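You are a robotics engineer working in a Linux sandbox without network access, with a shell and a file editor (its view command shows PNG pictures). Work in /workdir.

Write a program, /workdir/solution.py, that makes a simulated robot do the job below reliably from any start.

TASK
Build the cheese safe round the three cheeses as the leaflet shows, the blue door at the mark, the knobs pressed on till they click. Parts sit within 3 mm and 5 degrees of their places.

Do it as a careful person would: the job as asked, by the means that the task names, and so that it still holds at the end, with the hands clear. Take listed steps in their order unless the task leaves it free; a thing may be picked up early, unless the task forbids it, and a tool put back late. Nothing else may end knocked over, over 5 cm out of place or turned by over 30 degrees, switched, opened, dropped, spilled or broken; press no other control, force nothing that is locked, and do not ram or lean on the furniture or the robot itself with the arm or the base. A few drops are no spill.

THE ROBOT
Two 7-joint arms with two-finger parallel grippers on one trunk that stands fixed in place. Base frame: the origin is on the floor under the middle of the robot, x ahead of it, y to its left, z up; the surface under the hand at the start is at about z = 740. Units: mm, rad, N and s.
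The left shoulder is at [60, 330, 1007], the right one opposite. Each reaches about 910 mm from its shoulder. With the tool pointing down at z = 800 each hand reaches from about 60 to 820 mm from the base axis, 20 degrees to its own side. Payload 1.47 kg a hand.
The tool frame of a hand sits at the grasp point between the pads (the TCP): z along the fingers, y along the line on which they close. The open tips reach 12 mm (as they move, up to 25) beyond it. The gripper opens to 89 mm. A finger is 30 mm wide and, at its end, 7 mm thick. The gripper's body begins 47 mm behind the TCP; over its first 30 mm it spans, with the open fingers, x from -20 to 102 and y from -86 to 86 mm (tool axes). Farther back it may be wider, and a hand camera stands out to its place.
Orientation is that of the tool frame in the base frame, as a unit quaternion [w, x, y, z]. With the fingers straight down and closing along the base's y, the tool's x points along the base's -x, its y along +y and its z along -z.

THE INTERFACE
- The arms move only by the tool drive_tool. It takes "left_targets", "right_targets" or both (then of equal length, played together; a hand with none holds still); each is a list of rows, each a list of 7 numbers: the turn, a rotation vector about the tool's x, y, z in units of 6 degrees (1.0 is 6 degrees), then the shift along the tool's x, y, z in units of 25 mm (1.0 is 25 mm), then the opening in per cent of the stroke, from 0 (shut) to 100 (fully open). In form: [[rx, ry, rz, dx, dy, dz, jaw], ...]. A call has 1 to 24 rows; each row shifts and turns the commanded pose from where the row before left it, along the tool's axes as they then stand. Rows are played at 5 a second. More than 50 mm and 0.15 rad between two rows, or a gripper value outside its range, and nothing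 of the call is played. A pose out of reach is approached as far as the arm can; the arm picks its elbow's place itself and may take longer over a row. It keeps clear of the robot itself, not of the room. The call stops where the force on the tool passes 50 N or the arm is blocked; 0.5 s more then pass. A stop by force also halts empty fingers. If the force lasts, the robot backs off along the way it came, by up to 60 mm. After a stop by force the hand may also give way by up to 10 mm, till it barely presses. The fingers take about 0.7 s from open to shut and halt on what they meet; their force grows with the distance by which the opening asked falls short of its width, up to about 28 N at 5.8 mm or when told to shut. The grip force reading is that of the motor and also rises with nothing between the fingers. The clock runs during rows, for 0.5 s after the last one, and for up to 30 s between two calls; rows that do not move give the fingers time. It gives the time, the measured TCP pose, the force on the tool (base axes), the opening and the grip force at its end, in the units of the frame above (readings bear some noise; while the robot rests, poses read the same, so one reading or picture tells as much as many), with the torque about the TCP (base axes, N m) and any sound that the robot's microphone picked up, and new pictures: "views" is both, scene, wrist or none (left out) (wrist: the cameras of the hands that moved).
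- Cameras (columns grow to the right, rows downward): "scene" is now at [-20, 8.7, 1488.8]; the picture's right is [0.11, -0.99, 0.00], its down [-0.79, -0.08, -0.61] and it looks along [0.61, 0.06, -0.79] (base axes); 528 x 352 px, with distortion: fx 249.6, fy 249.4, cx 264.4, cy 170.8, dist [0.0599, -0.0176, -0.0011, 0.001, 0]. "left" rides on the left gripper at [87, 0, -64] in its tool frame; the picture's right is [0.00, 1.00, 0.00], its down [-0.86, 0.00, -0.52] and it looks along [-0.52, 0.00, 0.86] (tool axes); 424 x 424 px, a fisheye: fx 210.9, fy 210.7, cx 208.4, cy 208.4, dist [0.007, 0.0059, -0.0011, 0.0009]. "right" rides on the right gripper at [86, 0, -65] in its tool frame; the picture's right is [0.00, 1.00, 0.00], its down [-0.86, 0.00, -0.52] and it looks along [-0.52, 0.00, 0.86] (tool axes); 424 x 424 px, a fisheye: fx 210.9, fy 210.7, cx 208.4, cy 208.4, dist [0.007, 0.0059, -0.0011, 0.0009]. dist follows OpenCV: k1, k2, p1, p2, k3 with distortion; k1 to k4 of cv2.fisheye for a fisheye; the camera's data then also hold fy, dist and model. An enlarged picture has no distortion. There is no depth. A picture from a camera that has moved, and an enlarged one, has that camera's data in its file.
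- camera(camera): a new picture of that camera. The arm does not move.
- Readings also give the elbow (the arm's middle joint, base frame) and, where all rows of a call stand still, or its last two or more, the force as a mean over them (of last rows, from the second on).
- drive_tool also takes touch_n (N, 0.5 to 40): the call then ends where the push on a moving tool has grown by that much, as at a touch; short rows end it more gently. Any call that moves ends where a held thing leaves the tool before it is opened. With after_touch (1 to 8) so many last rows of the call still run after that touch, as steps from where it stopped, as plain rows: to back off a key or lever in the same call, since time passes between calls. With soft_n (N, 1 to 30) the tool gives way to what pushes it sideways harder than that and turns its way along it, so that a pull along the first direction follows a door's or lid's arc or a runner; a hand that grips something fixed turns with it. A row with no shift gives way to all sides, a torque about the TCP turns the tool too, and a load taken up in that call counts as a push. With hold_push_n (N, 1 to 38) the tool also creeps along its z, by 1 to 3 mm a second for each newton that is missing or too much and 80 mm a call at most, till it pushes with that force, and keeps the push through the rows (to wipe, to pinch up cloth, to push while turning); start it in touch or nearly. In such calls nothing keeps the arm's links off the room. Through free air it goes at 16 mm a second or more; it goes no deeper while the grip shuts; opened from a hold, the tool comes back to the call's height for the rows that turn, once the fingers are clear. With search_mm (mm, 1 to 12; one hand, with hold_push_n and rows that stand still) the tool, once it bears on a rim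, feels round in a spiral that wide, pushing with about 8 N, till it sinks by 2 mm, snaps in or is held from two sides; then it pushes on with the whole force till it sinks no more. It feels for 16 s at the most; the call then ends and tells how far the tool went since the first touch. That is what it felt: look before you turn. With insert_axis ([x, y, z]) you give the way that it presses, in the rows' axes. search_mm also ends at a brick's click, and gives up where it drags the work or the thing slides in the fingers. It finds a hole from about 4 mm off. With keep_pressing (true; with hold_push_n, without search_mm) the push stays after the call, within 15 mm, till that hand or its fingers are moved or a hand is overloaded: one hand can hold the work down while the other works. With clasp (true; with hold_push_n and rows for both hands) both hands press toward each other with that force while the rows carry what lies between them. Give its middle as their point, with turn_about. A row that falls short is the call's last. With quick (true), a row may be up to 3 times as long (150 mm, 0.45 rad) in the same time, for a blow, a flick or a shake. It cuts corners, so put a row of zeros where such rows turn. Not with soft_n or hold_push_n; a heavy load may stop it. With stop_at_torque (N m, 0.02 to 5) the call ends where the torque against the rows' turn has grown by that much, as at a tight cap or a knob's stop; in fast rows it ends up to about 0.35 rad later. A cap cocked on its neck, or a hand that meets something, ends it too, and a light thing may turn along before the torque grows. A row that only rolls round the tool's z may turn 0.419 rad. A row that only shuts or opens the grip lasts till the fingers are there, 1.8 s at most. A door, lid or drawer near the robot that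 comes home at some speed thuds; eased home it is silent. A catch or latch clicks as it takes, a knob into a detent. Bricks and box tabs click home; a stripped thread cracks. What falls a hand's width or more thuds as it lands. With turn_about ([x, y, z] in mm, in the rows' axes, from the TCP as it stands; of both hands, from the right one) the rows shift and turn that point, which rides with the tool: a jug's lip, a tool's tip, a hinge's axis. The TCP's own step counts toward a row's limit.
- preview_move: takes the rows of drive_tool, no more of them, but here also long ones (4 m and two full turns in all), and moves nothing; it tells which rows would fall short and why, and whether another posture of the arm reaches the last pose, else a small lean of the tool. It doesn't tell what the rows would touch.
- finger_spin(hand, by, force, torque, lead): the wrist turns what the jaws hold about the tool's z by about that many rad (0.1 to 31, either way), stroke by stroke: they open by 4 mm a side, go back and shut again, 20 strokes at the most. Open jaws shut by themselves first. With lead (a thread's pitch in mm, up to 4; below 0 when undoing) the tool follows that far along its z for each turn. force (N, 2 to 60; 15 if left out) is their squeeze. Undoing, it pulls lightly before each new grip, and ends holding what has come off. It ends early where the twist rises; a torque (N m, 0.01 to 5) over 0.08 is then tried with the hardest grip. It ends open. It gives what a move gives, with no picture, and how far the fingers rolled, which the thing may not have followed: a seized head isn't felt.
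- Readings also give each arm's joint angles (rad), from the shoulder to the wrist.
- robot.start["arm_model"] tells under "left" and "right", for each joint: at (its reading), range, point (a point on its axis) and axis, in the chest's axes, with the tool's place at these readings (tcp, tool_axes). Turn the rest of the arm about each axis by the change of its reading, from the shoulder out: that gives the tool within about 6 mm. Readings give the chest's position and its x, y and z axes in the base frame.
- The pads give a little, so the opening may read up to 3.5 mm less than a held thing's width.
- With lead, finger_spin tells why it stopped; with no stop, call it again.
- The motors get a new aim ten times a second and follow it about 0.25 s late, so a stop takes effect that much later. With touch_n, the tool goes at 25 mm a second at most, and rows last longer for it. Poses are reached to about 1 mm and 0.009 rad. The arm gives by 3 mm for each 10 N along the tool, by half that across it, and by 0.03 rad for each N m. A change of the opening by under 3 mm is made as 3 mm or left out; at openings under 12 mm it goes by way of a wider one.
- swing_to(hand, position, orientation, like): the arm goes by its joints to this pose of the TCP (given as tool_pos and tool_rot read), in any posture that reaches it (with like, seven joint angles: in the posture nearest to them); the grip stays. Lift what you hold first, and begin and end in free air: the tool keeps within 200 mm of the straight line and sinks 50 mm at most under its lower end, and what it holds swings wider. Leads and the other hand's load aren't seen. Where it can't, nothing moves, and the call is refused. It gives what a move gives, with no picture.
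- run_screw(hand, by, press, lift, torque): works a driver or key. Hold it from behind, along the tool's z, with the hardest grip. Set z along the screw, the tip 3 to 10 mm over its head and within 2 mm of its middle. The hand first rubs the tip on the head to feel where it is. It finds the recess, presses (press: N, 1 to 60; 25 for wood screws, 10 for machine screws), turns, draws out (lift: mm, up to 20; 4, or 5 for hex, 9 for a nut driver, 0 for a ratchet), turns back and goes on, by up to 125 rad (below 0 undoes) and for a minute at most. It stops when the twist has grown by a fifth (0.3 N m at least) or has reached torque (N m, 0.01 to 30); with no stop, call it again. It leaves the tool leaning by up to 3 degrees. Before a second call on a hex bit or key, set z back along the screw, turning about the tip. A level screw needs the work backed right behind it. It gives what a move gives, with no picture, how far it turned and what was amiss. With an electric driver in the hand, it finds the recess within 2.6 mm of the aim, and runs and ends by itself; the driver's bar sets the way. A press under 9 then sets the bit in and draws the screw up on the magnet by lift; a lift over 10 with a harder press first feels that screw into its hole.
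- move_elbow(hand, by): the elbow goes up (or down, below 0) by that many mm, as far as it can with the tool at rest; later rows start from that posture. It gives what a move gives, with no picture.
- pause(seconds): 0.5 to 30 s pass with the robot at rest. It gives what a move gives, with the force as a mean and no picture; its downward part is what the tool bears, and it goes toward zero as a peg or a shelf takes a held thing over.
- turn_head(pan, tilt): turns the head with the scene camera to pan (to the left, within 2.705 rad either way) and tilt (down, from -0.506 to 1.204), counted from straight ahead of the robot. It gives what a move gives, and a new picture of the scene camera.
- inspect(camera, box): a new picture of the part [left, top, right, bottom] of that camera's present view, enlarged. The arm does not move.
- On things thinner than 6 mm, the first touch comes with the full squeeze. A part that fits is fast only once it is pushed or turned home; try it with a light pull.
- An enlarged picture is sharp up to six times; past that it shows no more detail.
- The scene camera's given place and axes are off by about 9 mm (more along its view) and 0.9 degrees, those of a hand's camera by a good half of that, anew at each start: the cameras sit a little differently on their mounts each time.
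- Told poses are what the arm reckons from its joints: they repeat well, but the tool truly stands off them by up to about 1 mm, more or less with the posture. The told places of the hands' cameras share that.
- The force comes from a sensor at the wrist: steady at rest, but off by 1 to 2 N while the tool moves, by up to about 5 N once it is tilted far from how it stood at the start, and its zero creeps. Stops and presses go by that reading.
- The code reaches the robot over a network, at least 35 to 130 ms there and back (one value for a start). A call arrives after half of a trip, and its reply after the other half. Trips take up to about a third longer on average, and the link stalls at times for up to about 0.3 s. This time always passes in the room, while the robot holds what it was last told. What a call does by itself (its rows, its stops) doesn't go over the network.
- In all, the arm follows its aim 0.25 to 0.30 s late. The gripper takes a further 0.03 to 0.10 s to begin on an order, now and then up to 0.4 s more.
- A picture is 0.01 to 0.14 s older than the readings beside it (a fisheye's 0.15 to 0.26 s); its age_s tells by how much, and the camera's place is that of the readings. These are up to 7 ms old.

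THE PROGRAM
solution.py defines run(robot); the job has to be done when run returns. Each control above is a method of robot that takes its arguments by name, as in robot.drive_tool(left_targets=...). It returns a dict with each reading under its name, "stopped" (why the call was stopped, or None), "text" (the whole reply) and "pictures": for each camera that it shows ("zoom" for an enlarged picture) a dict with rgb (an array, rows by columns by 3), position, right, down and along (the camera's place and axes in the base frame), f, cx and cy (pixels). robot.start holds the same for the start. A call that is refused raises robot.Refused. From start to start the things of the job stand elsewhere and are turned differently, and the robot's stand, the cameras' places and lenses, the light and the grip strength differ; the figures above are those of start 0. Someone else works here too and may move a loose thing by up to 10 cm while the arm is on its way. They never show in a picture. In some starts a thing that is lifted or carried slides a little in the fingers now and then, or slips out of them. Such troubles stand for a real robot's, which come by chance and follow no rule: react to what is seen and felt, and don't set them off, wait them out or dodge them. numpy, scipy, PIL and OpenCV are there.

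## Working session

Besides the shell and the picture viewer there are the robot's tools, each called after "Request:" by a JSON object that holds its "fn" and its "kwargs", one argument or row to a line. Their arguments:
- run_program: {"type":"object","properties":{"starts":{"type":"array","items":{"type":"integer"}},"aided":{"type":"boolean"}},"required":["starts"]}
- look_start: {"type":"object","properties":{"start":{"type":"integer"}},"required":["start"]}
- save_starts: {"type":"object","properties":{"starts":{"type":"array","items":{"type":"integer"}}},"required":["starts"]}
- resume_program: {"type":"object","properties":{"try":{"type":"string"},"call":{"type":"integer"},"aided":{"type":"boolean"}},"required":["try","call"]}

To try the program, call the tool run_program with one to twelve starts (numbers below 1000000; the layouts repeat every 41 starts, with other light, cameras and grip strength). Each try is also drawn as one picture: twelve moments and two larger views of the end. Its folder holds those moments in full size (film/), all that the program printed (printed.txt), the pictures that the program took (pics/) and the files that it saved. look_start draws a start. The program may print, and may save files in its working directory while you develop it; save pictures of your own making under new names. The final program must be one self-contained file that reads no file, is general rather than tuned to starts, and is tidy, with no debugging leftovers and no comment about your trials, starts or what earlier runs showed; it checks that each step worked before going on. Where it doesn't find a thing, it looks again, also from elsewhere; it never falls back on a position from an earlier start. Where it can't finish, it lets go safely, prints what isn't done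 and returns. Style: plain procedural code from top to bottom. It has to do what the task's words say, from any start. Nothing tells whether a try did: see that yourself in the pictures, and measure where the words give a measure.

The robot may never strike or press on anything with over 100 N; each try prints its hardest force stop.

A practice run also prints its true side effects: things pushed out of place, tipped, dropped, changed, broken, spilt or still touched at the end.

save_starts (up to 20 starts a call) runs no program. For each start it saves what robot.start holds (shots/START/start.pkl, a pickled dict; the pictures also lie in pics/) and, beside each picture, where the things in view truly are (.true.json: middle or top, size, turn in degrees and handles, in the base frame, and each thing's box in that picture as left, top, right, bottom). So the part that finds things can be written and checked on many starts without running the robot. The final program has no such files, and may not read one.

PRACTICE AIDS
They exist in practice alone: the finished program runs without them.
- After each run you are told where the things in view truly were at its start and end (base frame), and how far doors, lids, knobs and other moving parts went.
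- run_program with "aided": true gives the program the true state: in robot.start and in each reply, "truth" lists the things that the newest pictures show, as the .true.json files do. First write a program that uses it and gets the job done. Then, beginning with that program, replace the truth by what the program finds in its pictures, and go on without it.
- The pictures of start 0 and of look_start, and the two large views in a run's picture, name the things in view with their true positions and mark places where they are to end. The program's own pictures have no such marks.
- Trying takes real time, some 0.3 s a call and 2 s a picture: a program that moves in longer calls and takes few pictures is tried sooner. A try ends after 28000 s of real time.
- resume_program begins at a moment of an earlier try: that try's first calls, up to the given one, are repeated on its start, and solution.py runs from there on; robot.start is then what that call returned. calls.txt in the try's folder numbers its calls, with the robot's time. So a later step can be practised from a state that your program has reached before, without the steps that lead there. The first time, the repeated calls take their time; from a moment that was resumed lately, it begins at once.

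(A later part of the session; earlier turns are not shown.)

```bash
cd /workdir && cat src/f_plan.py src/z_run.py
```

```text
# ---------------------------------------------------------------- planning

def pinch(low, width, yaw=0.0, tilt=0.0, x=0.0, y=0.0):
    """Tool pose that holds a thing of some width with the lowest corner of the fingers at the height `low`."""
    lean = np.radians(tilt)
    return grip(x, y, low + 15 * abs(np.sin(lean)) + 8 * np.cos(lean), yaw, tilt) @ frame(z=8 - finger_reach(width))


# For each kind: its width in the jaws, their opening round it, how far the empty hand stays above its grip,
# how far it is lifted to come free, and how high it is held over its place.
HANDLING = {"cheese": (50, 68, 48, 25, 80), "post": (24, 42, 72, 30, 46), "panel": (6, 22, 52, 32, 160),
            "roof": (14, 40, 40, 20, 32), "knob": (19, 42, 40, 20, 40), "door": (14, 32, 48, 32, 168)}
LIGHT_GRIP = {"knob": 17.0}   # the opening asked for; fingers that are told to shut would flick a sliding knob away
SAME_TURNS = {"cheese": range(0, 360, 15), "knob": range(0, 360, 15), "panel": (0, 180), "door": (0, 180),
              "post": (0,), "roof": (0,)}

# Grasps as (cost, tool pose). Deep ones come cheapest, since a thing may slide in the fingers.
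GRIPS = {
    "cheese": [(abs(tilt) / 8, pinch(6, 50, 0, tilt)) for tilt in (0, 12, -12, 24)],
    "post": [(abs(tilt) / 6, pinch(POST_TOP - 39, 24, yaw, tilt)) for yaw in (0, 90, 180, 270) for tilt in (0, 12, -12)],
    "panel": [(abs(tilt) / 5 + x / 15 + (38 - depth) / 4, pinch(PANEL_TOP - depth, 6, 0, tilt, x)) for depth in (38, 30, 20)
              for tilt, x in ((0, 0), (7, 0), (-7, 0), (-14, 10), (0, 46), (-7, 42), (-14, 36), (-21, 35))],
    "roof": [(abs(tilt) / 6, pinch(ROOF_TOP + 1.5, 14, yaw, tilt)) for yaw in (0, 180) for tilt in (0, 10, -10, 20)],
    "knob": [(abs(tilt) / 6 + x / 2, pinch(2.5, 19, 0, tilt, x))
             for tilt, x in ((0, 0), (12, 0), (-12, 0), (24, 0), (-24, 0), (36, 0), (-12, 9))],
    "door": [(abs(tilt) / 6 + (36 - depth) / 2, pinch(DOOR_TOP - depth, 14, 0, tilt))
             for depth in (36, 29) for tilt in (0, 8, -8, 16, 24)]
    + [(16 + abs(tilt) / 8, pinch(DOOR_FRAME + 2, 2 * HALF_BLOCK, 90, tilt)) for tilt in (0, 8, 16, 24, -8, -16)],
}

# Grasps for a toppled cheese or knob whose top leans toward +x. The first can right it; the others only move it.
LYING_GRIPS = {
    "cheese": [(0, pinch(17.5, 50, 0, -15, -1))]
    + [(6 + abs(tilt) / 6, pinch(15, 50, yaw, tilt)) for yaw in (0, 180) for tilt in (0, 15, -15, 30)],
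    "knob": [(0, pinch(2, 19, 0, -15, 6))]
    + [(6 + abs(tilt) / 6 + abs(x) / 6, frame(yaw=yaw) @ pinch(2, 19, 0, tilt, x)) for yaw in (0, 90, 180, 270)
       for tilt, x in ((0, 0), (15, 0), (-15, 0), (30, 0), (0, 9), (0, -9), (-12, 9))],
}

# The base is slid by the walls of two rings, or by the wall of one: (cost, width, tool pose).
SLIDING_GRIPS = [(0, 27, pinch(BASE_TOP + 0.8, 27, yaw + flip, 0, x, y))
                 for x, y, yaw in ((0, -31.5, 90), (18.2, 0, 30), (-18.2, 0, 150)) for flip in (0, 180)] + [
    (2, 7, frame(x, y, 0, outward + turn) @ pinch(BASE_TOP + 0.8, 7, flip, 0, 0, 27.5))
    for (x, y), outward in zip(RINGS, (0, 120, -120)) for turn in (-80, -40, 0, 40, 80) for flip in (0, 180)]

PLACES = {
    "cheese": [frame(x, y, BASE_TOP) for x, y in RINGS],
    "post": [frame(x, y, BASE_TOP, yaw) for x, y, yaw in CORNERS],
    "panel": [frame(80, 0, BASE_TOP, 90), frame(0, 80, BASE_TOP), frame(-80, 0, BASE_TOP, 90)],
    "roof": [frame(z=BASE_TOP + POST_TOP)],
    "knob": [frame(1.05 * x, 1.05 * y, BASE_TOP + POST_TOP + ROOF_TOP) for x, y, _ in CORNERS],
    "door": [frame(0, -80, BASE_TOP)],
}
HANDS = {"cheese": ("right", "left"), "post": ("left",), "panel": ("left",), "roof": ("right",),
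         "knob": ("right", "left"), "door": ("left",)}
BARRED = 100.0


def by_ends(kind, grasp):
    return kind == "door" and abs(grasp[0, 1]) > 0.7


def handling(kind, grasp):
    """A door that stands too far off to be taken by its faces is taken by the ends of its block, with wider jaws."""
    return (2 * HALF_BLOCK, 70, 36) + HANDLING[kind][3:] if by_ends(kind, grasp) else HANDLING[kind]


def strain(hand, poses):
    """How ill tool poses suit an arm: near 0 if they are easy, BARRED if they cannot be taken."""
    spare, turn = spare_reach(hand, poses), np.abs(wrist_turn(hand, poses))
    return 3 * ramp(spare, 35, 5) + (turn / 140) ** 2 + 6 * ramp(turn, 140, 165) + BARRED * ((spare < 5) | (turn > 165))


def best_pose(hand, poses, lift, width, solids):
    """The cheapest (cost, pose) of some tool poses, from each of which the hand has to rise by `lift`."""
    body, best = hand_points(width), (BARRED, poses[0])
    costs = [strain(hand, raised(pose, lift)) + abs(wrap(yaw_of(pose) - yaw_of(tool(hand)))) / 200 for pose in poses]
    for index in np.argsort(costs):
        if costs[index] < best[0]:
            room = room_for(body, poses[index], solids)
            best = min(best, (costs[index] + 4 * ramp(room, 16, 2) + BARRED * (room < 2), poses[index]),
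                       key=lambda option: option[0])
    return best


def best_hold(hand, kind, pose, grasp, lift, solids):
    """The cheapest (cost, tool pose) that holds a thing of some kind standing at `pose` by a given grasp."""
    turns = SAME_TURNS[kind] if abs(pose[2, 2]) > 0.9 else (0,)
    return best_pose(hand, [pose @ frame(yaw=turn) @ grasp for turn in turns], lift, handling(kind, grasp)[1], solids)


def best_delivery(hand, names, goal, grasp):
    """The cheapest (cost, tool pose) to set one of some like things at its goal. With the door, the fingers may meet the roof."""
    kind = kind_of(names[0])
    return best_hold(hand, kind, goal, grasp, HANDLING[kind][4], all_but(*names, *["roof"] * (kind == "door")))


def choose_grasp(names, goal, hands):
    """The cheapest (cost, hand, name, tool pose) to take one of some like things and set it at the goal."""
    kind, best = kind_of(names[0]), (BARRED, None, None, None)
    for hand, (cost, grasp) in itertools.product(hands, (LYING_GRIPS if lying(names[0]) else GRIPS)[kind]):
        cost, grasp = cost + 2.0 * (hand != link["at work"]), inv(things[names[0]]) @ footing(names[0]) @ grasp
        if cost < best[0] and goal is not None:
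            cost += best_delivery(hand, names, goal, grasp)[0]
        for name in names:
            if cost < best[0]:
                more, pose = best_hold(hand, kind, things[name], grasp, handling(kind, grasp)[2], all_but(name))
                best = min(best, (cost + more + apart(pose, tool(hand)) / 300, hand, name, pose), key=lambda option: option[0])
    return best


def base_room(poses, solids):
    """How far the base stays from the solids at each of some poses."""
    own = lattice([-105, 105], [-105, 105], [5]) @ poses[:, :3, :3].transpose(0, 2, 1) + poses[:, None, :3, 3]
    theirs = (corners_of(solids, 0) * [1, 1, 0] + [0, 0, TABLE + 15] - poses[:, None, :3, 3]) @ poses[:, :3, :3]
    return np.minimum(distance_to(own, solids).min(1), distance_to(theirs, [(np.eye(4), SOLIDS["base"][0])]).min(1))


def slide_path(site, solids):
    """The (room, poses) of the roomiest of a few ways for the base to a site."""
    base, shares = things["base"], np.linspace(0, 1, 37)
    (x, y, _), turn = base[:3, 3], wrap(yaw_of(site) - yaw_of(base))
    best = (-np.inf, [base])
    for sideways, turning in itertools.product((1, 0.6, 1.7), (1, 0.5, 2.2)):
        path = [frame(x + (site[0, 3] - x) * share, y + (site[1, 3] - y) * share ** sideways, TABLE,
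                      yaw_of(base) + turn * share ** turning) for share in shares]
        rooms = base_room(np.array(path), solids)
        room = 20.0 if rooms.min() > rooms[0] - 1 else min(rooms.min(), 20.0)
        best = max(best, (room, path[::3]), key=lambda option: option[0])
        if room > min(19, rooms[-1] - 1):
            break
    return best


def in_the_way(path):
    """The cheeses and knobs that the base would run into, and the knobs that would end too close to it."""
    swept = [(pose, SOLIDS["base"][0]) for pose in path]
    gap = {name: distance_to(raised(things[name], 15)[:3, 3], swept[1:]) for name in loose(CHEESES + KNOBS)}
    return [name for name in gap if (len(path) > 1 and gap[name] < (36 if name in CHEESES else 20))
            or (name in KNOBS and distance_to(raised(things[name], 15)[:3, 3], swept[-1:]) < 85)]


def sliding_grip(path):
    """The cheapest (cost, hand, width, grasp) by which a hand can slide the base along a path."""
    solids = all_but("base", *CHEESES, *KNOBS)
    options = sorted(((cost + strain(hand, np.array(path) @ grasp).max() + 2.0 * (hand == "left"), hand, width, grasp)
                      for hand in SHOULDER for cost, width, grasp in SLIDING_GRIPS
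                      if np.abs(np.diff(wrist_turn(hand, np.array(path) @ grasp))).max() < 90),
                     key=lambda option: option[0])
    for cost, hand, width, grasp in options:
        body = hand_points(width + 20)
        if cost < BARRED and all(room_for(body, pose @ grasp, solids) > 10 for pose in path[::2]):
            return cost, hand, width, grasp
    return BARRED, None, None, None


def site_strain(sites):
    """How hard it would be to build on the base at each of some poses."""
    total = 0.0
    for kind in ("post", "panel", "roof", "knob", "door"):
        for place in PLACES[kind]:
            over, costs = sites @ raised(place, HANDLING[kind][4]), []
            for hand, (cost, grasp) in itertools.product(HANDS[kind], GRIPS[kind]):
                grasps = np.array([frame(yaw=turn) @ grasp for turn in SAME_TURNS[kind][::3 if kind == "knob" else 1]])
                if kind in things:
                    cost += strain(hand, raised(things[kind] @ grasps, handling(kind, grasp)[2])).min()
                costs += [cost + strain(hand, over @ turned) for turned in grasps]
            total += (0.3 if kind in ("post", "knob") else 1.0) * np.min(costs, axis=0)
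    return total


def choose_site():
    """Where to build: the path of the base to a place that both hands reach well, as short as may be."""
    base, fixed = things["base"], solids_of(["post rack", "panel rack", "roof", "leaflet"])
    spots = lattice(np.arange(420, 660, 10), np.arange(-180, 180, 10), [0])
    yaws = [yaw_of(base)] + [yaw for yaw in range(-180, 180, 15) if abs(wrap(yaw - yaw_of(base))) < 120]
    sites = np.tile(np.array([frame(z=TABLE, yaw=yaw) for yaw in yaws]), (len(spots), 1, 1, 1))
    sites[..., :2, 3] = spots[:, None, :2]
    sites = np.concatenate([[base], sites.reshape(-1, 4, 4)])
    corners = lattice([-105, 105], [-105, 105], [0]) @ sites[:, :3, :3].transpose(0, 2, 1) + sites[:, None, :3, 3]
    room, inside = base_room(sites, fixed), on_table(corners).min(1)
    usable = (room > 8) & (inside > -10)
    usable[0] = True
    sites, room, inside = sites[usable], room[usable], inside[usable]
    costs = (site_strain(sites) + 4 * ramp(room, 35, 8) + 5 * ramp(inside, 20, -10)
             + np.linalg.norm(sites[:, :2, 3] - base[:2, 3], axis=1) / 100 + np.abs(wrap(yaw_of(sites) - yaw_of(base))) / 40)
    stuck = {name for name in loose(CHEESES + KNOBS) if choose_grasp([name], None, ("right",))[1] is None}
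    best = (np.inf, [base])
    for index in np.argsort(costs)[:600]:
        if costs[index] >= best[0]:
            break
        room, path = slide_path(sites[index], fixed) if index else (20.0, [base])
        blockers = in_the_way(path)
        cost = costs[index] + 6 * ramp(room, 18, 2) + 0.8 * len(blockers) + 20 * len(stuck.intersection(blockers))
        if cost < best[0] and room > 4:
            best = min(best, (cost + (2 + 0.3 * sliding_grip(path)[0] if index else 0), path), key=lambda option: option[0])
    return best[1]


def free_place(hand, name, near, path):
    """A good place on the table for a cheese or knob: close to a pose, and off the path of the base."""
    points = lattice(np.arange(300, 720, 12), np.arange(-120, 560, 12) * np.sign(SHOULDER[hand][1]), [TABLE + 5])
    room = np.min([distance_to(points, all_but(name, *CHEESES, *KNOBS)) - 20, on_table(points) - 40,
                   distance_to(points, solids_of([other for other in loose(CHEESES + KNOBS) if other != name])),
                   distance_to(points, [(pose, SOLIDS["base"][0]) for pose in path]) - 30], axis=0)
    far = np.linalg.norm(points[:, :2] - SHOULDER[hand][:2], axis=1)
    cost = np.linalg.norm(points[:, :2] - near[:2, 3], axis=1) + 20 * np.maximum(60 - room, 0) + 5 * np.maximum(far - 620, 0)
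    return frame(*points[cost.argmin(), :2], TABLE)


# ---------------------------------------------------------------- the job

def search(pics):
    """Find all that is missing: in the head's pictures first, then from the hands, also behind the safe."""
    survey(pics)
    x, y = things["base"][:2, 3]
    for hand, side in (("right", -1), ("left", 1)):
        for view in ((x + 90, y + 60 * side), (430, 330 * side), (560, 150 * side), (480, -80 * side)):
            if missing():
                take_turn(hand)
                hover(hand, grip(*view, TABLE, heading(hand, grip(*view, TABLE))), 290)
                survey([look(hand)])
    if missing():
        raise Trouble("the %s is not seen" % kind_of(missing()[0]))


def find_kit():
    """Find everything on the table, and learn from the base how the cameras sit."""
    for hand in SHOULDER:
        swing(hand, park_pose(hand))
    things.clear()
    pics = overview()
    survey(pics)
    if "base" not in things:
        raise Trouble("the base is not seen")
    take_turn("right")
    register_head(pics)
    find_edge(pics)
    for name in loose(list(things)):
        if name != "base":
            forget(name)
    search(pics)
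    for name in ("roof", *RACKED):
        refine(pics, name)


def place_base():
    """Slide the base to where both hands reach it well, with what is in its way set aside."""
    for _ in range(6):
        path = choose_site()
        for name in in_the_way(path):
            goal = free_place("right", name, things[name], path)
            set_down(pick_up([name], goal, ("right",)), goal)
        if len(path) > 1:
            slide_base(path)
        if apart(things["base"], path[-1]) < 12 and abs(wrap(yaw_of(things["base"]) - yaw_of(path[-1]))) < 6:
            return
    raise Trouble("the base does not slide to its place")


def install(names, put, place):
    """Take one of some like parts and put it into a place on the base."""
    goal = things["base"] @ place
    link["bound for"] = goal, "base"
    waiting = [name for name in names if name in things and name not in fitted]
    misplaced = [name for name in waiting if seat.get(name) == "base"]
    hand = link["at work"]
    if hand not in load:
        hand = pick_up(misplaced or waiting, goal, HANDS[kind_of(names[0])])
    name, _ = load[hand]
    put(hand, place)
    fitted.append(name)


def install_roof():
    if not load and "roof" in things and things["roof"][2, 3] < TABLE + 100:
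        inspect_safe("right")
    install(["roof"], put_roof, PLACES["roof"][0])


def clear_hand():
    """Put away what is held, and take the hand out of the way."""
    hand = link["at work"]
    if hand in load:
        name, _ = load[hand]
        if kind_of(name) in ROUND:
            set_down(hand, free_place(hand, name, tool(hand), [things["base"]]))
        else:
            set_down(hand, *link["home", name])
    park(hand)


def look_again():
    """See from the head whether the large things are still in their places, and find what is missing."""
    clear_hand()
    pics = overview()
    for name in loose(["base", "roof", "post rack", "panel rack"]):
        shown = top_of_safe() if name == "base" else name
        if name not in fallen and fit_large(pics[1:], shown, all_but(shown))[1] < 0.6 and follow(pics, name):
            refine(pics, shown)
    search(pics)


def persist(step, *arguments):
    """Do a step. After a mishap, look afresh and try again; a thing still in the hand gets a second try first."""
    for attempt in range(9):
        try:
            if attempt and step is not find_kit and not (load and attempt % 2 and step is not place_base):
                look_again()
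            return step(*arguments)
        except Trouble as trouble:
            reason = trouble
    raise reason


def far_first(kind):
    return sorted(PLACES[kind], key=lambda place: -apart(things["base"] @ place, frame(*SHOULDER["left"])))


def build():
    persist(find_kit)
    persist(place_base)
    for names, put in ((CHEESES, put_cheese), (POSTS, put_post), (PANELS, put_panel)):
        for place in far_first(kind_of(names[0])):
            persist(install, names, put, place)
    persist(install_roof)
    for place in far_first("knob"):
        persist(install, KNOBS, put_knob, place)
        persist(press, fitted[-1])
    persist(install, ["door"], put_door, PLACES["door"][0])


def run(robot):
    wake(robot)
    try:
        build()
    except Trouble as trouble:
        left = [name for name in CHEESES + POSTS + PANELS + ["roof"] + KNOBS + ["door"] if name not in fitted]
        print("Stopped because %s. Not done: %s." % (trouble, ", ".join(left)))
    try:
        clear_hand()
    except Trouble as trouble:
        print("The hand is not clear: %s." % trouble)
```

```bash
cd /workdir && cat src/g_steps.py
```

```text
# ---------------------------------------------------------------- handling

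def take_turn(hand):
    """Let one hand work, with the other out of its way and its camera measured."""
    if link["at work"] != hand or twisted(hand):
        park(link["at work"])
    link["at work"] = hand
    if not mount[hand].any():
        calibrate(hand)


def hover(hand, pose, height):
    travel(hand, within_reach(hand, raised(pose, height), 4.0))


def take(hand, name, grasp):
    """Grip a thing whose place is known, and lift it free."""
    width, wide, above, free, _ = handling(kind_of(name), grasp)
    pose = things[name] @ grasp
    travel(hand, raised(pose, above))
    if drive(hand, [pose], 5.0, touch_n=6.0):
        early = tool(hand)[2, 3] - pose[2, 3]
        rise(hand, above - early if early > 6 else 2.5)
        if early > 6:
            raise Trouble("the fingers met something on their way to the %s" % kind_of(name))
    set_jaw(hand, LIGHT_GRIP.get(kind_of(name), 0.0))
    if empty(hand, kind_of(name)) or opening(hand) > width + 3.0:
        let_go(hand, wide, above)
        raise Trouble("the fingers missed the %s" % kind_of(name))
    held = inv(tool(hand)) @ things[name]
    held[1, 3] = inv(grasp)[1, 3]
    load[hand], link["taken from"] = (name, held), (things.pop(name), seat.pop(name, None))
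    link.setdefault(("home", name), link["taken from"])
    fallen.discard(name)
    if rise(hand, free, 10.0):
        raise Trouble("the %s does not come free" % kind_of(name))


def pick_up(names, goal, hands):
    """Take one of some like things, by a grasp that suits its goal. One that has toppled is first stood up."""
    if not names:
        raise Trouble("a part is not to be found")
    for _ in range(9):
        toppled = [name for name in names if lying(name)][:1]
        _, hand, name, pose = choose_grasp(toppled, None, SHOULDER) if toppled else choose_grasp(names, goal, hands)
        if hand is None:
            raise Trouble("no hand can take a %s to its place" % kind_of(names[0]))
        grasp = inv(things[name]) @ pose
        jaw[hand], above = handling(kind_of(name), grasp)[1:3]
        take_turn(hand)
        hover(hand, things[name] @ grasp, max(above, 170) if name == "roof" else above)
        if locate(hand, name):
            take(hand, name, grasp)
            if not toppled:
                return hand
            stand_up(hand)
    raise Trouble("the %s does not stay in place" % kind_of(name))


def stand_up(hand):
    """Take the held cheese or knob, which had toppled, to a free place and tip it toward upright there.
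    If the grasp does not allow that, lay it down so that it can be taken better."""
    name, held = load[hand]
    kind, lean = kind_of(name), lean_of(link["taken from"][0])
    width, wide = HANDLING[kind][:2]
    place = free_place(hand, name, tool(hand), [things["base"]])
    facing, tipped = place @ frame(yaw=heading(hand, grip(*place[:3, 3]))), pinch(2, width, 0, 63)
    righting = lean_of(tipped @ held) < lean - 70
    hold, turns = (tipped, (60, -60, 90, -90, 120, -120)) if righting else (resting(kind, lean) @ inv(held), (0, 40, -40, 80, -80))
    cost, pose = best_pose(hand, [facing @ frame(yaw=turn) @ hold for turn in turns], 30, wide, all_but())
    if cost >= BARRED:
        raise Trouble("there is no room to stand the %s up" % kind)
    hover(hand, pose, 30)
    rise(hand, -36, 3.0, touch_n=3.0)
    release(hand, upright(pose @ held, TABLE) if righting else pose @ held)


def let_go(hand, wide, above):
    load.pop(hand, None)
    set_jaw(hand, wide)
    hold = within_reach(hand, raised(tool(hand), above), 2.0)
    drive(hand, [hold], 20.0)


def release(hand, pose, holder=None):
    """Leave the held thing standing at a pose."""
    name, held = load[hand]
    things[name] = pose
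    if holder:
        seat[name] = holder
    let_go(hand, *handling(kind_of(name), inv(held))[1:3])
    return name


def settle(hand, goal, point=(0, 0, 0), within=(0.6, 0.6, 1.0)):
    """Bring the held thing to a pose, so that one point of it is true within some mm along the thing's axes."""
    held = load[hand][1]
    drive(hand, [goal @ inv(held)], 15.0)
    for _ in range(7):
        miss = apply(goal, point) - apply(tool(hand) @ held, point)
        if (np.abs(miss @ goal[:3, :3]) < within).all():
            break
        drive(hand, [frame(*miss) @ tool(hand)])


def lower(hand, goal, touch):
    """Lower the held thing till it bears. Tells how far above its goal it stays."""
    held = load[hand][1]
    rise(hand, goal[2, 3] - 4.0 - (tool(hand) @ held)[2, 3], 4.0, touch_n=touch)
    return (tool(hand) @ held)[2, 3] - goal[2, 3]


def set_in(hand, goal, clear, touch, point=(0, 0, 0), holder="base"):
    """Lower the held thing into its place from `clear` mm above it. Where it bears too early, try round about."""
    for x, y in ((0, 0), (0, 0), (2, 0), (-2, 0), (0, 2), (0, -2)):
        settle(hand, raised(goal @ frame(x, y), clear), point)
        height = lower(hand, goal, touch)
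        if height < 3.5:
            return release(hand, goal, holder)
        rise(hand, max(clear - height, 0.0) + 5.0)
        measure_load(hand)
    raise Trouble("the %s does not go into its place" % kind_of(load[hand][0]))


def present(hand, pose):
    """Hold a sheet near a pose, turned so that the head sees its face, and see from there how it hangs."""
    if not edge_on(hand):
        return
    head, grasp = eye_of(link["head"]), inv(load[hand][1])
    way = (head - pose)[:3, 3] / np.linalg.norm((head - pose)[:3, 3])
    turned = [pose @ frame(yaw=turn) for turn in (0, 12, -12, 24, -24, 36, -36)]
    hover(hand, max(turned, key=lambda at: min(abs(way @ at[:3, 1]), 0.25) - (abs(wrist_turn(hand, at @ grasp)) > 150)) @ grasp, 20)
    call("pause", seconds=0.5)
    search_load(hand, zoom("scene", head, corners_of(carried(), 25)), [2, 0.5, 2, 0.3, 2, 0.3])


def keep_low(hand, pose):
    """Carry a knob close over the table to the foot of the safe, well behind the table's edge, to lift it only there.
    If it fell from a height, it would roll far."""
    start, body, safe = tool(hand), body_of(hand), solids_of(["base"] + riders("base"))
    if load[hand][0] not in KNOBS or start[2, 3] > TABLE + 100:
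        return
    feet = [frame(*offset) @ pose for radius in (80, 110, 150, 200, 260)
            for offset in circle(0, 0, radius, start[2, 3] - pose[2, 3], 24)]
    for foot in sorted(feet, key=lambda at: apart(at, pose) + 1.5 * max(150 - on_table(at[:3, 3]), 0)):
        if (strain(hand, foot) < BARRED and room_for(body, foot, all_but()) > 20
                and all(room_for(body, step, safe) > 20 for step in crossing(hand, start, foot))):
            return travel(hand, foot)


def bring(hand, place, inward=0.0):
    """Carry the held thing over a place on the base, or some mm inward of it, and see how it hangs.
    Gives the place, turned as the thing will stand in it."""
    name, held = load[hand]
    cost, pose = best_delivery(hand, [name], things["base"] @ place, inv(held))
    if cost >= BARRED:
        raise Trouble("the %s hand cannot bring the %s to its place" % (hand, kind_of(name)))
    waiting = frame(*things["base"][:3, :2] @ place[:2, 3] * -inward / 80) @ raised(pose @ held, HANDLING[kind_of(name)][4])
    present(hand, waiting)
    keep_low(hand, waiting @ inv(held))
    hover(hand, waiting @ inv(load[hand][1]), 0)
    measure_load(hand)
    return inv(things["base"]) @ pose @ held


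def sight(hand, name, place, points):
    """Measure the base or the roof in a picture of some points round a place. Gives the picture."""
    pic = look(hand, apply(things["base"] @ place, points))
    if not locate(hand, name, pic):
        raise Trouble("the %s has moved" % name)
    return pic


def set_down(hand, goal, holder=None):
    """Stand the held thing on the table or in its rack."""
    name, held = load[hand]
    goal = best_hold(hand, kind_of(name), goal, inv(held), 40, all_but(holder))[1] @ held
    present(hand, raised(goal, 60))
    hover(hand, goal @ inv(load[hand][1]), 45)
    measure_load(hand)
    if holder != "panel rack":
        return set_in(hand, goal, HANDLING[kind_of(name)][3], 4.0, holder=holder)
    thread(hand, raised(goal, 22), 73.5)
    lower(hand, goal, 8.0)
    return release(hand, goal, holder)


def slide_base(path):
    """Pinch the base from above and slide it along a path."""
    _, hand, width, grasp = sliding_grip(path)
    if hand is None:
        raise Trouble("no hand can slide the base")
    if width < 10:   # held by a single wall, the base may swing: it is only drawn a little nearer
        path = path[:2] + [pose for pose in path[2:]
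                           if apart(pose, path[0]) < 55 and abs(wrap(yaw_of(pose) - yaw_of(path[0]))) < 15]
    take_turn(hand)
    jaw[hand] = width + 22.0
    hover(hand, things["base"] @ grasp, 120)
    if not locate(hand, "base"):
        return
    pose = things["base"] @ grasp
    travel(hand, raised(pose, 16))
    if drive(hand, [raised(pose, 3)], 4.0, touch_n=5.0):
        raise Trouble("the fingers met something on their way to the base")
    set_jaw(hand, width + 7.0)
    rise(hand, -8, 1.0, touch_n=3.0)
    rise(hand, 1.0 + finger_reach(width) - finger_reach(opening(hand)))
    set_jaw(hand, 0.0)
    if abs(opening(hand) - width) < 4:
        grasp = inv(things["base"]) @ tool(hand)
        for pose in path[1:]:
            if drive(hand, [pose @ grasp], 12.0, touch_n=20.0):
                break
        relocate("base", upright(tool(hand) @ inv(grasp), TABLE))
    let_go(hand, width + 12.0, 30)
    hover(hand, grip(*things["base"][:3, 3], yaw_of(tool(hand))), 220)
    locate(hand, "base")


def put_cheese(hand, place):
    place = bring(hand, place)
    sight(hand, "base", place, lattice([-110, 110], [-110, 110], [0]))
    set_in(hand, things["base"] @ place, 9, 4.0)


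def put_post(hand, place):
    place = bring(hand, place)
    sight(hand, "base", place, lattice([-40, 90], [-40, 90], [0]))
    goal = things["base"] @ place
    name = set_in(hand, goal, TENON + 4, 8.0, (0, 0, -TENON))
    if not locate(hand, name) or apart(things[name], goal) > 3:
        raise Trouble("the post does not stand in its socket")


def post_at(pose):
    return min(POSTS, key=lambda name: apart(things[name], pose) if seat.get(name) == "base" else np.inf)


def mouth_of(goal):
    """The pose midway between the tops of the two grooves that take a sheet, and how far they lie from it."""
    ends = []
    for side in (-1, 1):
        grooves = apply(things[post_at(goal @ frame(80 * side))], [(7, 0, POST_TOP), (0, 7, POST_TOP)])
        ends.append(min(grooves, key=lambda groove: np.linalg.norm(groove - goal[:3, 3])))
    way = ends[1] - ends[0]
    return frame(*(ends[0] + way / 2), np.degrees(np.arctan2(way[1], way[0]))), np.linalg.norm(way) / 2


def dip(hand, depth):
    """Feel whether the held thing goes down freely by some mm. If it bears, it is taken back up."""
    start = tool(hand)
    if not rise(hand, -depth, 2.0, touch_n=4.0) and force(hand)[2] - link["hanging"] < 1.5:
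        return True
    rise(hand, start[2, 3] - tool(hand)[2, 3])
    if force(hand)[2] - link["hanging"] > 2.5:
        raise Trouble("the %s hangs lower than it seemed" % kind_of(load[hand][0]))
    measure_load(hand)
    return False


def thread(hand, mouth, half):
    """Set the lower corners of the held sheet into their grooves, one after the other."""
    side = max((-1, 1), key=lambda end: spare_reach(hand, mouth @ pitch(2.5 * end) @ inv(load[hand][1])))
    first, second = frame(side * HALF_PANEL), frame(-side * HALF_PANEL)
    for inset, across in ((2, 0), (3, 0.8), (3, -0.8), (3, 1.6), (3, -1.6), (3.5, 0)):
        corner = mouth @ frame(side * (half - inset), across, 1.5)
        settle(hand, corner @ pitch(2.5 * side) @ inv(first), first[:3, 3], (0.7, 0.35, 0.8))
        if dip(hand, 4.5):
            break
    else:
        raise Trouble("the first corner does not find its groove")
    for nudge, swerve in ((0.2, 0), (1.2, 0), (0.8, 0.8), (0.8, -0.8), (0.8, 1.6), (0.8, -1.6), (2.2, 0)):
        corner = mouth @ frame(side * (half + nudge - 2 * HALF_PANEL), across + swerve, 1.5)
        settle(hand, corner @ twist([0, 0, 0, 0, 2.0 * side, -side * swerve * 0.4]) @ inv(second), second[:3, 3], (0.5, 0.35, 0.8))
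        if dip(hand, 4.5):
            return
    raise Trouble("the second corner does not find its groove")


def lowest(hand):
    return apply(tool(hand), hand_points(opening(hand)))[:, 2].min()


def slide_home(hand, mouth, half):
    """Thread the held sheet into its grooves and slide it down to the base, or till the fingers reach the roof."""
    thread(hand, mouth, half)
    goal, held = mouth @ frame(z=-POST_TOP), load[hand][1]
    drive(hand, [raised(mouth, -8) @ inv(held)], 4.0)
    short = max(POST_TOP + ROOF_TOP + (tool(hand) @ held)[2, 3] - lowest(hand), 0.0) * ("roof" in fitted)
    if force(hand)[2] - link["hanging"] > 3.0 or not -3.0 < lower(hand, goal, 12.0) - short < 6.0:
        raise Trouble("the %s does not go down its grooves" % kind_of(load[hand][0]))
    name = release(hand, goal, "base")
    if recognise(look(hand), name) is None:
        raise Trouble("the %s does not stand in its grooves" % kind_of(name))


def put_panel(hand, place):
    place = bring(hand, place, 45.0)
    pic = sight(hand, "base", place, lattice([-105, 105], [-25, 25], [0, POST_TOP]))
    for side in (-80, 80):
        locate(hand, post_at(things["base"] @ place @ frame(side)), pic)
    mouth, half = mouth_of(things["base"] @ place)
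    drive(hand, [raised(mouth, 12) @ inv(load[hand][1])], 20.0)
    slide_home(hand, mouth, half)


def inspect_safe(hand):
    """Measure the base and its posts from above with the empty hand."""
    take_turn(hand)
    for _ in range(3):
        middle = things["base"][:3, 3]
        hover(hand, grip(*middle, heading(hand, grip(*middle))) @ frame(-20), 290)
        pic = look(hand, corners_of(solids_of(["base"] + riders("base")), 10))
        if locate(hand, "base", pic):
            break
    for name in POSTS:
        pose = recognise(pic, name)
        things[name] = things[name] if pose is None else pose


def put_roof(hand, place):
    bring(hand, place)
    pins = np.array([apply(things[post_at(things["base"] @ corner)], (*PIN, 0)) for corner in PLACES["post"]])
    way = pins[1] + pins[2] - pins[0] - pins[3] + np.cross(pins[2] + pins[3] - pins[0] - pins[1], [0, 0, 1])
    goal = frame(*pins.mean(0), np.degrees(np.arctan2(way[1], way[0]))) @ frame(z=POST_TOP)
    set_in(hand, goal, PIN_TOP - POST_TOP + 4, 10.0)
    hover(hand, tool(hand), 130)
    locate(hand, "roof")


def put_knob(hand, place):
    place = bring(hand, place)
    sight(hand, "roof", place, lattice([-60, 60], [-60, 60], [0]))
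    set_in(hand, things["base"] @ place, 14, 4.0)


def press(name):
    """Press a knob with the shut finger tips till it clicks."""
    hand = link["at work"]
    if apart(tool(hand), things[name]) > 40:
        hover(hand, best_hold(hand, "knob", things[name], GRIPS["knob"][0][1], 40, all_but(name))[1], 60)
        if not locate(hand, "roof"):
            raise Trouble("the safe has moved")
    top = tool(hand)
    top[:3, 3] = raised(things[name], KNOB_TOP)[:3, 3]
    top = top @ frame(z=-finger_reach(0.0))
    drive(hand, [raised(top, 12)])
    set_jaw(hand, 0.0)
    link["heard"] = ""
    for push in (18.0, 26.0, 34.0):
        rise(hand, -60.0, 3.0, touch_n=push)
        drive(hand, [raised(top, 12)], 10.0)
        if "snap" in link["heard"] or "click" in link["heard"]:
            return
    raise Trouble("the knob does not click")


def put_door(hand, place):
    place = bring(hand, place)
    sight(hand, "roof", place, lattice([-105, 105], [-30, 30], [POST_TOP]))
    slot = things["base"] @ place @ frame(z=POST_TOP + ROOF_TOP)
    drive(hand, [raised(slot, 12) @ inv(load[hand][1])], 20.0)
    thread(hand, slot, 73.5)
    slide_home(hand, *mouth_of(things["base"] @ place))
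    set_jaw(hand, 0.0)
    rise(hand, things["door"][2, 3] + DOOR_TOP - 5.0 - lowest(hand), 4.0, touch_n=6.0)
    proud = lowest(hand) - things["door"][2, 3] - DOOR_TOP
    rise(hand, 40.0)
    if abs(proud) > 3.5:
        raise Trouble("the door does not stand on the base")
```

```bash
cd /workdir && cat dev/hooks.py dev/full.py dev/inject.py dev/x_inj.py dev/build.sh dev/log.sh dev/off.py dev/sv.py dev/ed.py
```

```text
# ---- dev hooks
import pickle, time, traceback
from PIL import Image
np.set_printoptions(precision=2,suppress=True,linewidth=200)
DBG={'n':0,'calls':0,'save':True,'t0':time.time(),'verbose':True}
def draw(pic,items,k=1.5):
    im=cv2.resize(np.asarray(pic['rgb']),None,fx=k,fy=k,interpolation=cv2.INTER_CUBIC)
    for (kind,pose,edges,others),col in items:
        pts,_=outline(pic,kind,pose,EDGES.get(kind) if edges is None else edges,list(others))
        if len(pts):
            for u in project(pic,eye_of(pic),apply(pose,pts)): cv2.circle(im,tuple(np.rint(((u+.5)*k-.5)*16).astype(int).tolist()),12,col,-1,cv2.LINE_AA,4)
    return im
_fit=fit
def fit(pics,kind,pose,span,slack=None,edges=None,others=(),pivot=np.eye(4)):
    Q,sh=_fit(pics,kind,pose,span,slack,edges,others,pivot); DBG['n']+=1
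    print(f"  [{DBG['calls']}] fit#{DBG['n']} {kind} d{untwist(inv(pose@pivot)@Q@pivot)} share {sh:.2f} at {Q[:3,3]} {yaw_of(Q):.1f}")
    if DBG['save']:
        Image.fromarray(draw(pics[0],[((kind,Q,edges,others),(255,0,255))])).save(f"fit{DBG['n']:03d}.jpg",quality=88)
        slim=[{k:v for k,v in p.items() if k not in('soft','colours')} for p in pics]
        if len(pics)==1: pickle.dump((slim,kind,pose,span,slack,edges,others,pivot,dict(mount)),open(f"fit{DBG['n']:03d}.pkl",'wb'))
    return Q,sh
_call=call
def call(command,**a):
    DBG['calls']+=1
    r=_call(command,**a)
    snd=[l for l in r.get('text','').split('\n') if any(w in l.lower() for w in('sound','click','thud','heard','slid','slip','out of reach'))]
    if (r.get('stopped') and ('as much as was asked' not in r['stopped'] or a.get('touch_n') in (8.0,20.0,6.0))) or snd: print(f"  [{DBG['calls']}] {command} t={r.get('time_s')} stopped={str(r.get('stopped'))[:150]} {snd}")
    return r
def keep(label):
    st=dict(link={k:v for k,v in link.items() if k not in("robot","pans")},jaw=jaw,mount=mount,things=things,seat=seat,load=load,fitted=fitted,calls=DBG['calls'])
    pickle.dump(st,open(f'state_{label}.pkl','wb')); print(f"== {label}: call {DBG['calls']} t={link['now']['time_s']} real {time.time()-DBG['t0']:.0f} q {np.array(link['now'][link['at work']+'_joint angles'])[:3]}")
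def restore(robot,path):
    st=pickle.load(open(path,'rb'))
    for k in('link','jaw','mount','things','seat','load'): globals()[k].update(st[k])
    fitted[:]=st.get('fitted',[]); link.setdefault('bound for',(None,None)); link.setdefault("heard",""); link["pans"]=itertools.cycle((0.1,-0.1,0.0)); link['robot']=robot; DBG['calls']=st['calls']
def show():
    print(' | '.join(f"{n} {p[0,3]:.1f},{p[1,3]:.1f},{yaw_of(p):.1f}" for n,p in things.items()))
def trace(name,extra=lambda *a,**k:''):
    f=globals()[name]
    def g(*a,**k):
        r=f(*a,**k); h=a[0] if a and isinstance(a[0],str) and a[0] in SHOULDER else None
        s=f" pos {tool(h)[:3,3]} F {force(h)} w {opening(h)} g {link['now'][h+'_gripper_force']}" if h else ''
        print(f"  [{DBG['calls']}] {name} t={link['now']['time_s']} {[round(float(x),1) if not isinstance(x,str) else x for x in a if isinstance(x,(str,int,float))]} -> {round(r,2) if isinstance(r,float) else str(r)[:17] if isinstance(r,(str,bool,np.bool_)) else ''}{s} {extra(*a,**k)}")
        return r
    globals()[name]=g
for n in('set_jaw','lower'): trace(n)
trace('adjust',lambda c,*a:f"{mount[c]} {things['base'][:2,3]} {yaw_of(things['base']):.2f}")
trace('settle',lambda h,goal,point=(0,0,0),*a,**k:f"miss {(apply(goal,point)-apply(tool(h)@load[h][1],point))@goal[:3,:3]} rot {untwist(inv(goal)@tool(h)@load[h][1])[3:]}")
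trace('dip'); trace('press')
_mo=mouth_of
def mouth_of(g):
    m,h=_mo(g); print('  mouth',untwist(inv(g)@m),'half',round(h,2)); return m,h
MID={'cheese':18,'post':67.5,'panel':64,'door':83,'knob':10.5,'roof':17}
def tru(pose,kind):
    T=[t for t in link['now'].get('truth',[]) if t['name'].split('_')[0].split(' ')[0]==kind or kind in t['name'] and 'rack' not in t['name']]
    if not T: return ''
    m=(pose@frame(z=MID[kind]))[:3,3]; t=min(T,key=lambda t:np.linalg.norm(np.array(t['centre'])-m))
    return f"truth-belief {np.array(t['centre'])-m}"
_fl=fit_load
def fit_load(*a):
    global fit
    f,fit=fit,_fit
    try: r=_fl(*a)
    finally: fit=f
    DBG['merit']=r[1]; return r
def _note(what,hand,before,pic):
    name,held=load[hand]; DBG['n']+=1
    print(f"  [{DBG['calls']}] {what}#{DBG['n']} {name} slid {untwist(held@inv(before))} merit {DBG['merit']:.2f} {tru(tool(hand)@held,kind_of(name))}")
    k=kind_of(name); Image.fromarray(draw(pic,[((k,tool(hand)@held,HELD_EDGES.get(k),all_but()),(255,0,255))])).save(f"fit{DBG['n']:03d}.jpg",quality=88)
    pickle.dump(({k:v for k,v in pic.items() if k not in('soft','colours')},hand,name,before,tool(hand),dict(things),dict(mount)),open(f"held{DBG['n']:03d}.pkl",'wb'))
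_sl=search_load
def search_load(hand,pic,slack):
    b=load[hand][1]
    try: _sl(hand,pic,slack)
    finally: _note('head' if pic['camera']=='scene' else 'hand',hand,b,pic)
_lk=look
def look(*a):
    DBG['pic']=_lk(*a); return DBG['pic']
_ml=measure_load
def measure_load(hand):
    n,b=load[hand]; _ml(hand)
    if kind_of(n)=='panel': _note('edge',hand,b,DBG['pic'])
# ---- dev tail
_persist=persist
DBG['step']=0; DBG['skip']=0
def persist(step,*a):
    DBG['step']+=1
    if DBG['step']<=DBG['skip']: return
    label=f"{DBG['step']:02d}"
    what=step.__name__+(' '+kind_of(a[0][0]) if step.__name__=='install' else '')
    print('## step',label,what)
    r=_persist(step,*a); keep(label)
    if DBG['step']<=2: show()
    return r
_init=Trouble.__init__
def _tinit(self,*a):
    DBG.setdefault('tr',[]).append((DBG['calls'],a[0][:50])); _init(self,*a); fr=traceback.extract_stack()[:-1]
    print(f"!! [{DBG['calls']}] t={link['now']['time_s']} TROUBLE {a} in",' < '.join(f.name for f in fr[::-1][:6]))
Trouble.__init__=_tinit
_cg=choose_grasp
def choose_grasp(names,goal,hands):
    r=_cg(names,goal,hands)
    if goal is not None and r[1]: print(f"  [{DBG['calls']}] grasp cost {r[0]:.1f} {r[1]} {r[2]} at {things[r[2]][:3,3]} tilt {np.degrees(np.arccos(min(1,-r[3][2,2]))):.0f}")
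    return r
_cs=choose_site
def choose_site():
    p=_cs(); print('  site',p[-1][:2,3],'from',p[0][:2,3],'turn',round(wrap(yaw_of(p[-1])-yaw_of(p[0]))),'strain',site_strain(p[-1][None]),in_the_way(p)); return p
_fo=follow
def follow(pics,name):
    b=things[name][:2,3].copy(); r=_fo(pics,name); print(f"  [{DBG['calls']}] follow {name} {r} {b} -> {things[name][:2,3]}")
    if DBG['save']: pickle.dump([{k:v for k,v in p.items() if k not in('soft','colours')} for p in pics],open(f"follow{DBG['calls']:03d}.pkl",'wb'))
    return r
_ov=overview
def overview():
    pics=_ov(); pickle.dump([{k:v for k,v in p.items() if k not in('soft','colours')} for p in pics],open(f"survey{DBG['calls']:03d}.pkl",'wb')); return pics
_run=run
RESUME=None
def run(robot):
    global wake
    if RESUME:
        DBG['skip']=RESUME[1]; wake=lambda r: restore(r,f'/workdir/runs/{RESUME[0]}/state_{RESUME[1]:02d}.pkl')
    try: _run(robot)
    except Exception: traceback.print_exc(file=__import__('sys').stdout); print('!! CRASH')
    show(); print(('.'*999+'\n')*3+'== end',link['now']['time_s'],'real',round(time.time()-DBG['t0']),'fitted',len(fitted),'troubles',DBG.get('tr'))

# ---- drop injection (dev only)
PLAN=[]
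def layout():
    L=pickle.load(open('/workdir/dev/layouts.pkl','rb')); b=[t for t in link['robot'].start['truth'] if 'base' in t['name']][0]
    return min(L,key=lambda s:np.linalg.norm(L[s][0]['base'][:2,3]-b['centre'][:2])+abs(wrap(yaw_of(L[s][0]['base'])-b['yaw'])))
def truths(kind):
    r=_call2("turn_head",pan=0.0,tilt=0.85)
    return [(np.round(t['centre']).astype(int).tolist(),t['tilt']) for t in r.get('truth',[]) if kind in t['name'] and (kind!='cheese' or 'round' in t['name'])]
_call2=call
def call(command,**a):
    hand=link['at work']; key=hand+'_targets'
    if command=='drive_tool' and PLAN and hand in load and key in a and kind_of(load[hand][0])==PLAN[0][0]:
        kind,where,dist,height=PLAN[0]; names=[f.name for f in traceback.extract_stack()]
        if where in names and any(n.startswith('put_') for n in names):
            p=tool(hand); goal=link['bound for'][0]; rows=a[key]
            for i,r in enumerate(rows):
                p=p@twist(np.r_[np.array(r[3:6])*25,np.array(r[:3])*6]); q=p@load[hand][1]
                if apart(q,goal)<dist and q[2,3]>TABLE+height:
                    PLAN.pop(0); wide=(opening(hand)+9)/STROKE*100
                    a=dict(a); a.pop('touch_n',None); a[key]=rows[:i]+[r[:6]+[wide]]+[[0]*6+[wide]]*2+[[0]*6+[r[6]]]*4
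                    print('@@ inject',kind,where,dist,height,'at',q[:3,3].round(),'goal',goal[:3,3].round(),'base',things['base'][:2,3].round())
                    DBG['dropped']=kind; break
    return _call2(command,**a)
_la=look_again
def look_again():
    k=DBG.pop('dropped',None)
    if k: clear_hand(); print('@@ truth',k,truths(k))
    _la(); print('@@ found',[(n,things[n][:3,3].round().tolist()) for n in sorted(fallen) if n in things])
_wake=wake
def wake(robot):
    _wake(robot); PLAN[:]=PLANS.get(layout(),[]); print('@@ layout',layout(),PLAN)
K=lambda w,d,h:('knob',w,d,h); R=lambda w,d,h=0:('roof',w,d,h); C=lambda w,d,h=0:('cheese',w,d,h)
PLANS={1:[R('travel',8),K('travel',400,150),K('travel',30,150)],
 2:[C('travel',10),R('travel',30),K('settle',9,0),K('travel',400,190)],
 3:[R('travel',55),K('travel',8,150),K('travel',60,150)],
 5:[C('travel',50),R('travel',90),K('travel',400,100),K('lower',9,0)],
 10:[R('travel',130),K('travel',45,150),K('travel',400,190)],
 16:[R('travel',190,150),K('travel',400,190),K('travel',20,150)],
 18:[C('travel',200),R('settle',8),K('travel',400,190),K('travel',8,150)],
 19:[K('travel',70,150),K('settle',9,0),K('travel',400,190)]}
#!/bin/bash
# usage: build.sh            final program
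#        build.sh dev        with logging
#        build.sh RUN STEP   with logging, resuming after that step of that run
#        build.sh file.py    with a test file
cd /workdir
if [ -z "$1" ]; then cat src/[a-z]_*.py > solution.py
elif [ -f "$1" ]; then cat src/[a-z]_*.py dev/hooks.py dev/full.py "$1" > solution.py
else cat src/[a-z]_*.py dev/hooks.py dev/full.py > solution.py
  if [ -n "$2" ]; then r=$(basename $(ls -d runs/$1*|head -1)); echo "RESUME=('$r',$2)" >> solution.py; grep "== $(printf %02d $2):" runs/$r/printed.txt; fi
fi
python -m py_compile solution.py && (python -m pyflakes solution.py 2>/dev/null | grep -v redefinition; wc -l solution.py)
#!/bin/bash
# log.sh RUN from to  (steps)
r=$(ls -d /workdir/runs/$1*|head -1)
awk -v a="## step $(printf %02d $2)" -v b="## step $(printf %02d $(($3+1)))" 'index($0,a)==1{p=1} index($0,b)==1{p=0} p' $r/printed.txt | grep -v '^\.\.\.\.' | sed -E 's/ +/ /g; s/\[ /[/g; s/ \]/]/g; s/-0\. /0 /g; s/0\. /0 /g' | cut -c1-${W:-170}
# offline loader
import sys, pickle, json, time, glob
from PIL import Image
for f in sorted(glob.glob('/workdir/src/[a-y]_*.py')): exec(compile(open(f).read(),f,'exec'))
np.set_printoptions(precision=2,suppress=True,linewidth=200)
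for c in('scene','left','right'): mount[c]=np.zeros(6)
def loadpic(path):
    d=json.load(open(path+'.json')); d['rgb']=np.array(Image.open(path+'.png').convert('RGB')); return d
def truth(s): return json.load(open(f'/workdir/shots/{s}/pics/000_scene.true.json'))['things']
def draw(pic,items,k=2):
    im=cv2.resize(np.asarray(pic['rgb']),None,fx=k,fy=k,interpolation=cv2.INTER_CUBIC)
    for kind,pose,edges in items:
        pts,_=outline(pic,kind,pose,EDGES.get(kind) if edges is None else edges,[])
        if len(pts):
            for u in project(pic,eye_of(pic),apply(pose,pts)): cv2.circle(im,tuple(np.rint(((u+.5)*k-.5)*16).astype(int).tolist()),14,(255,0,255),-1,cv2.LINE_AA,4)
    return im
def save(ims,cols,name='/workdir/dev/m.png'):
    h=max(i.shape[0] for i in ims); w=max(i.shape[1] for i in ims); rows=(len(ims)+cols-1)//cols
    M=np.zeros((rows*h,cols*w,3),np.uint8)
    for k,i in enumerate(ims): M[(k//cols)*h:(k//cols)*h+i.shape[0],(k%cols)*w:(k%cols)*w+i.shape[1]]=i
    Image.fromarray(M).save(name)
def replay(path):
    slim,kind,pose,span,slack,edges,others,pivot,m=pickle.load(open(path,'rb')); mount.update(m)
    pics=[dict(p,soft=cv2.GaussianBlur(np.asarray(p["rgb"], np.float32), (0, 0), 0.7)) for p in slim]
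    return pics,kind,pose,span,slack,edges,others,pivot
def misses(pic,kind,pose,edges=None,others=(),lit=False,reach=4):
    pts,ways=outline(pic,kind,pose,EDGES.get(kind) if edges is None else edges,list(others))
    pts,pix,nor=edge_matches(pic,pose,pts,ways,reach,lit)
    s=np.linalg.norm(sensitivity(pic,pose,pts,nor)[:,:3],axis=1)
    return pts,((pix-project(pic,eye_of(pic),apply(pose,pts)))*nor).sum(1)/s
# sv.py RUN CALL idx... : show survey pictures
exec(open('/workdir/dev/off.py').read())
P=pickle.load(open(glob.glob(f'/workdir/runs/{sys.argv[1]}*/survey{int(sys.argv[2]):03d}.pkl')[0],'rb'))
save([np.asarray(P[int(i)]['rgb']) for i in sys.argv[3:]],2)
def sub(f,a,b):
    f='/workdir/src/'+f; s=open(f).read(); assert s.count(a)==1,(f,a,s.count(a)); open(f,'w').write(s.replace(a,b))
def func(f,name,new):
    import re
    f='/workdir/src/'+f; s=open(f).read(); m=re.search(r'^def %s\(.*?(?=^\S|\Z)'%name,s,re.S|re.M); assert m,(f,name)
    rest=s[m.end():]
    open(f,'w').write(s[:m.start()]+(new.strip('\n')+'\n\n\n' if new else '')+rest)
```

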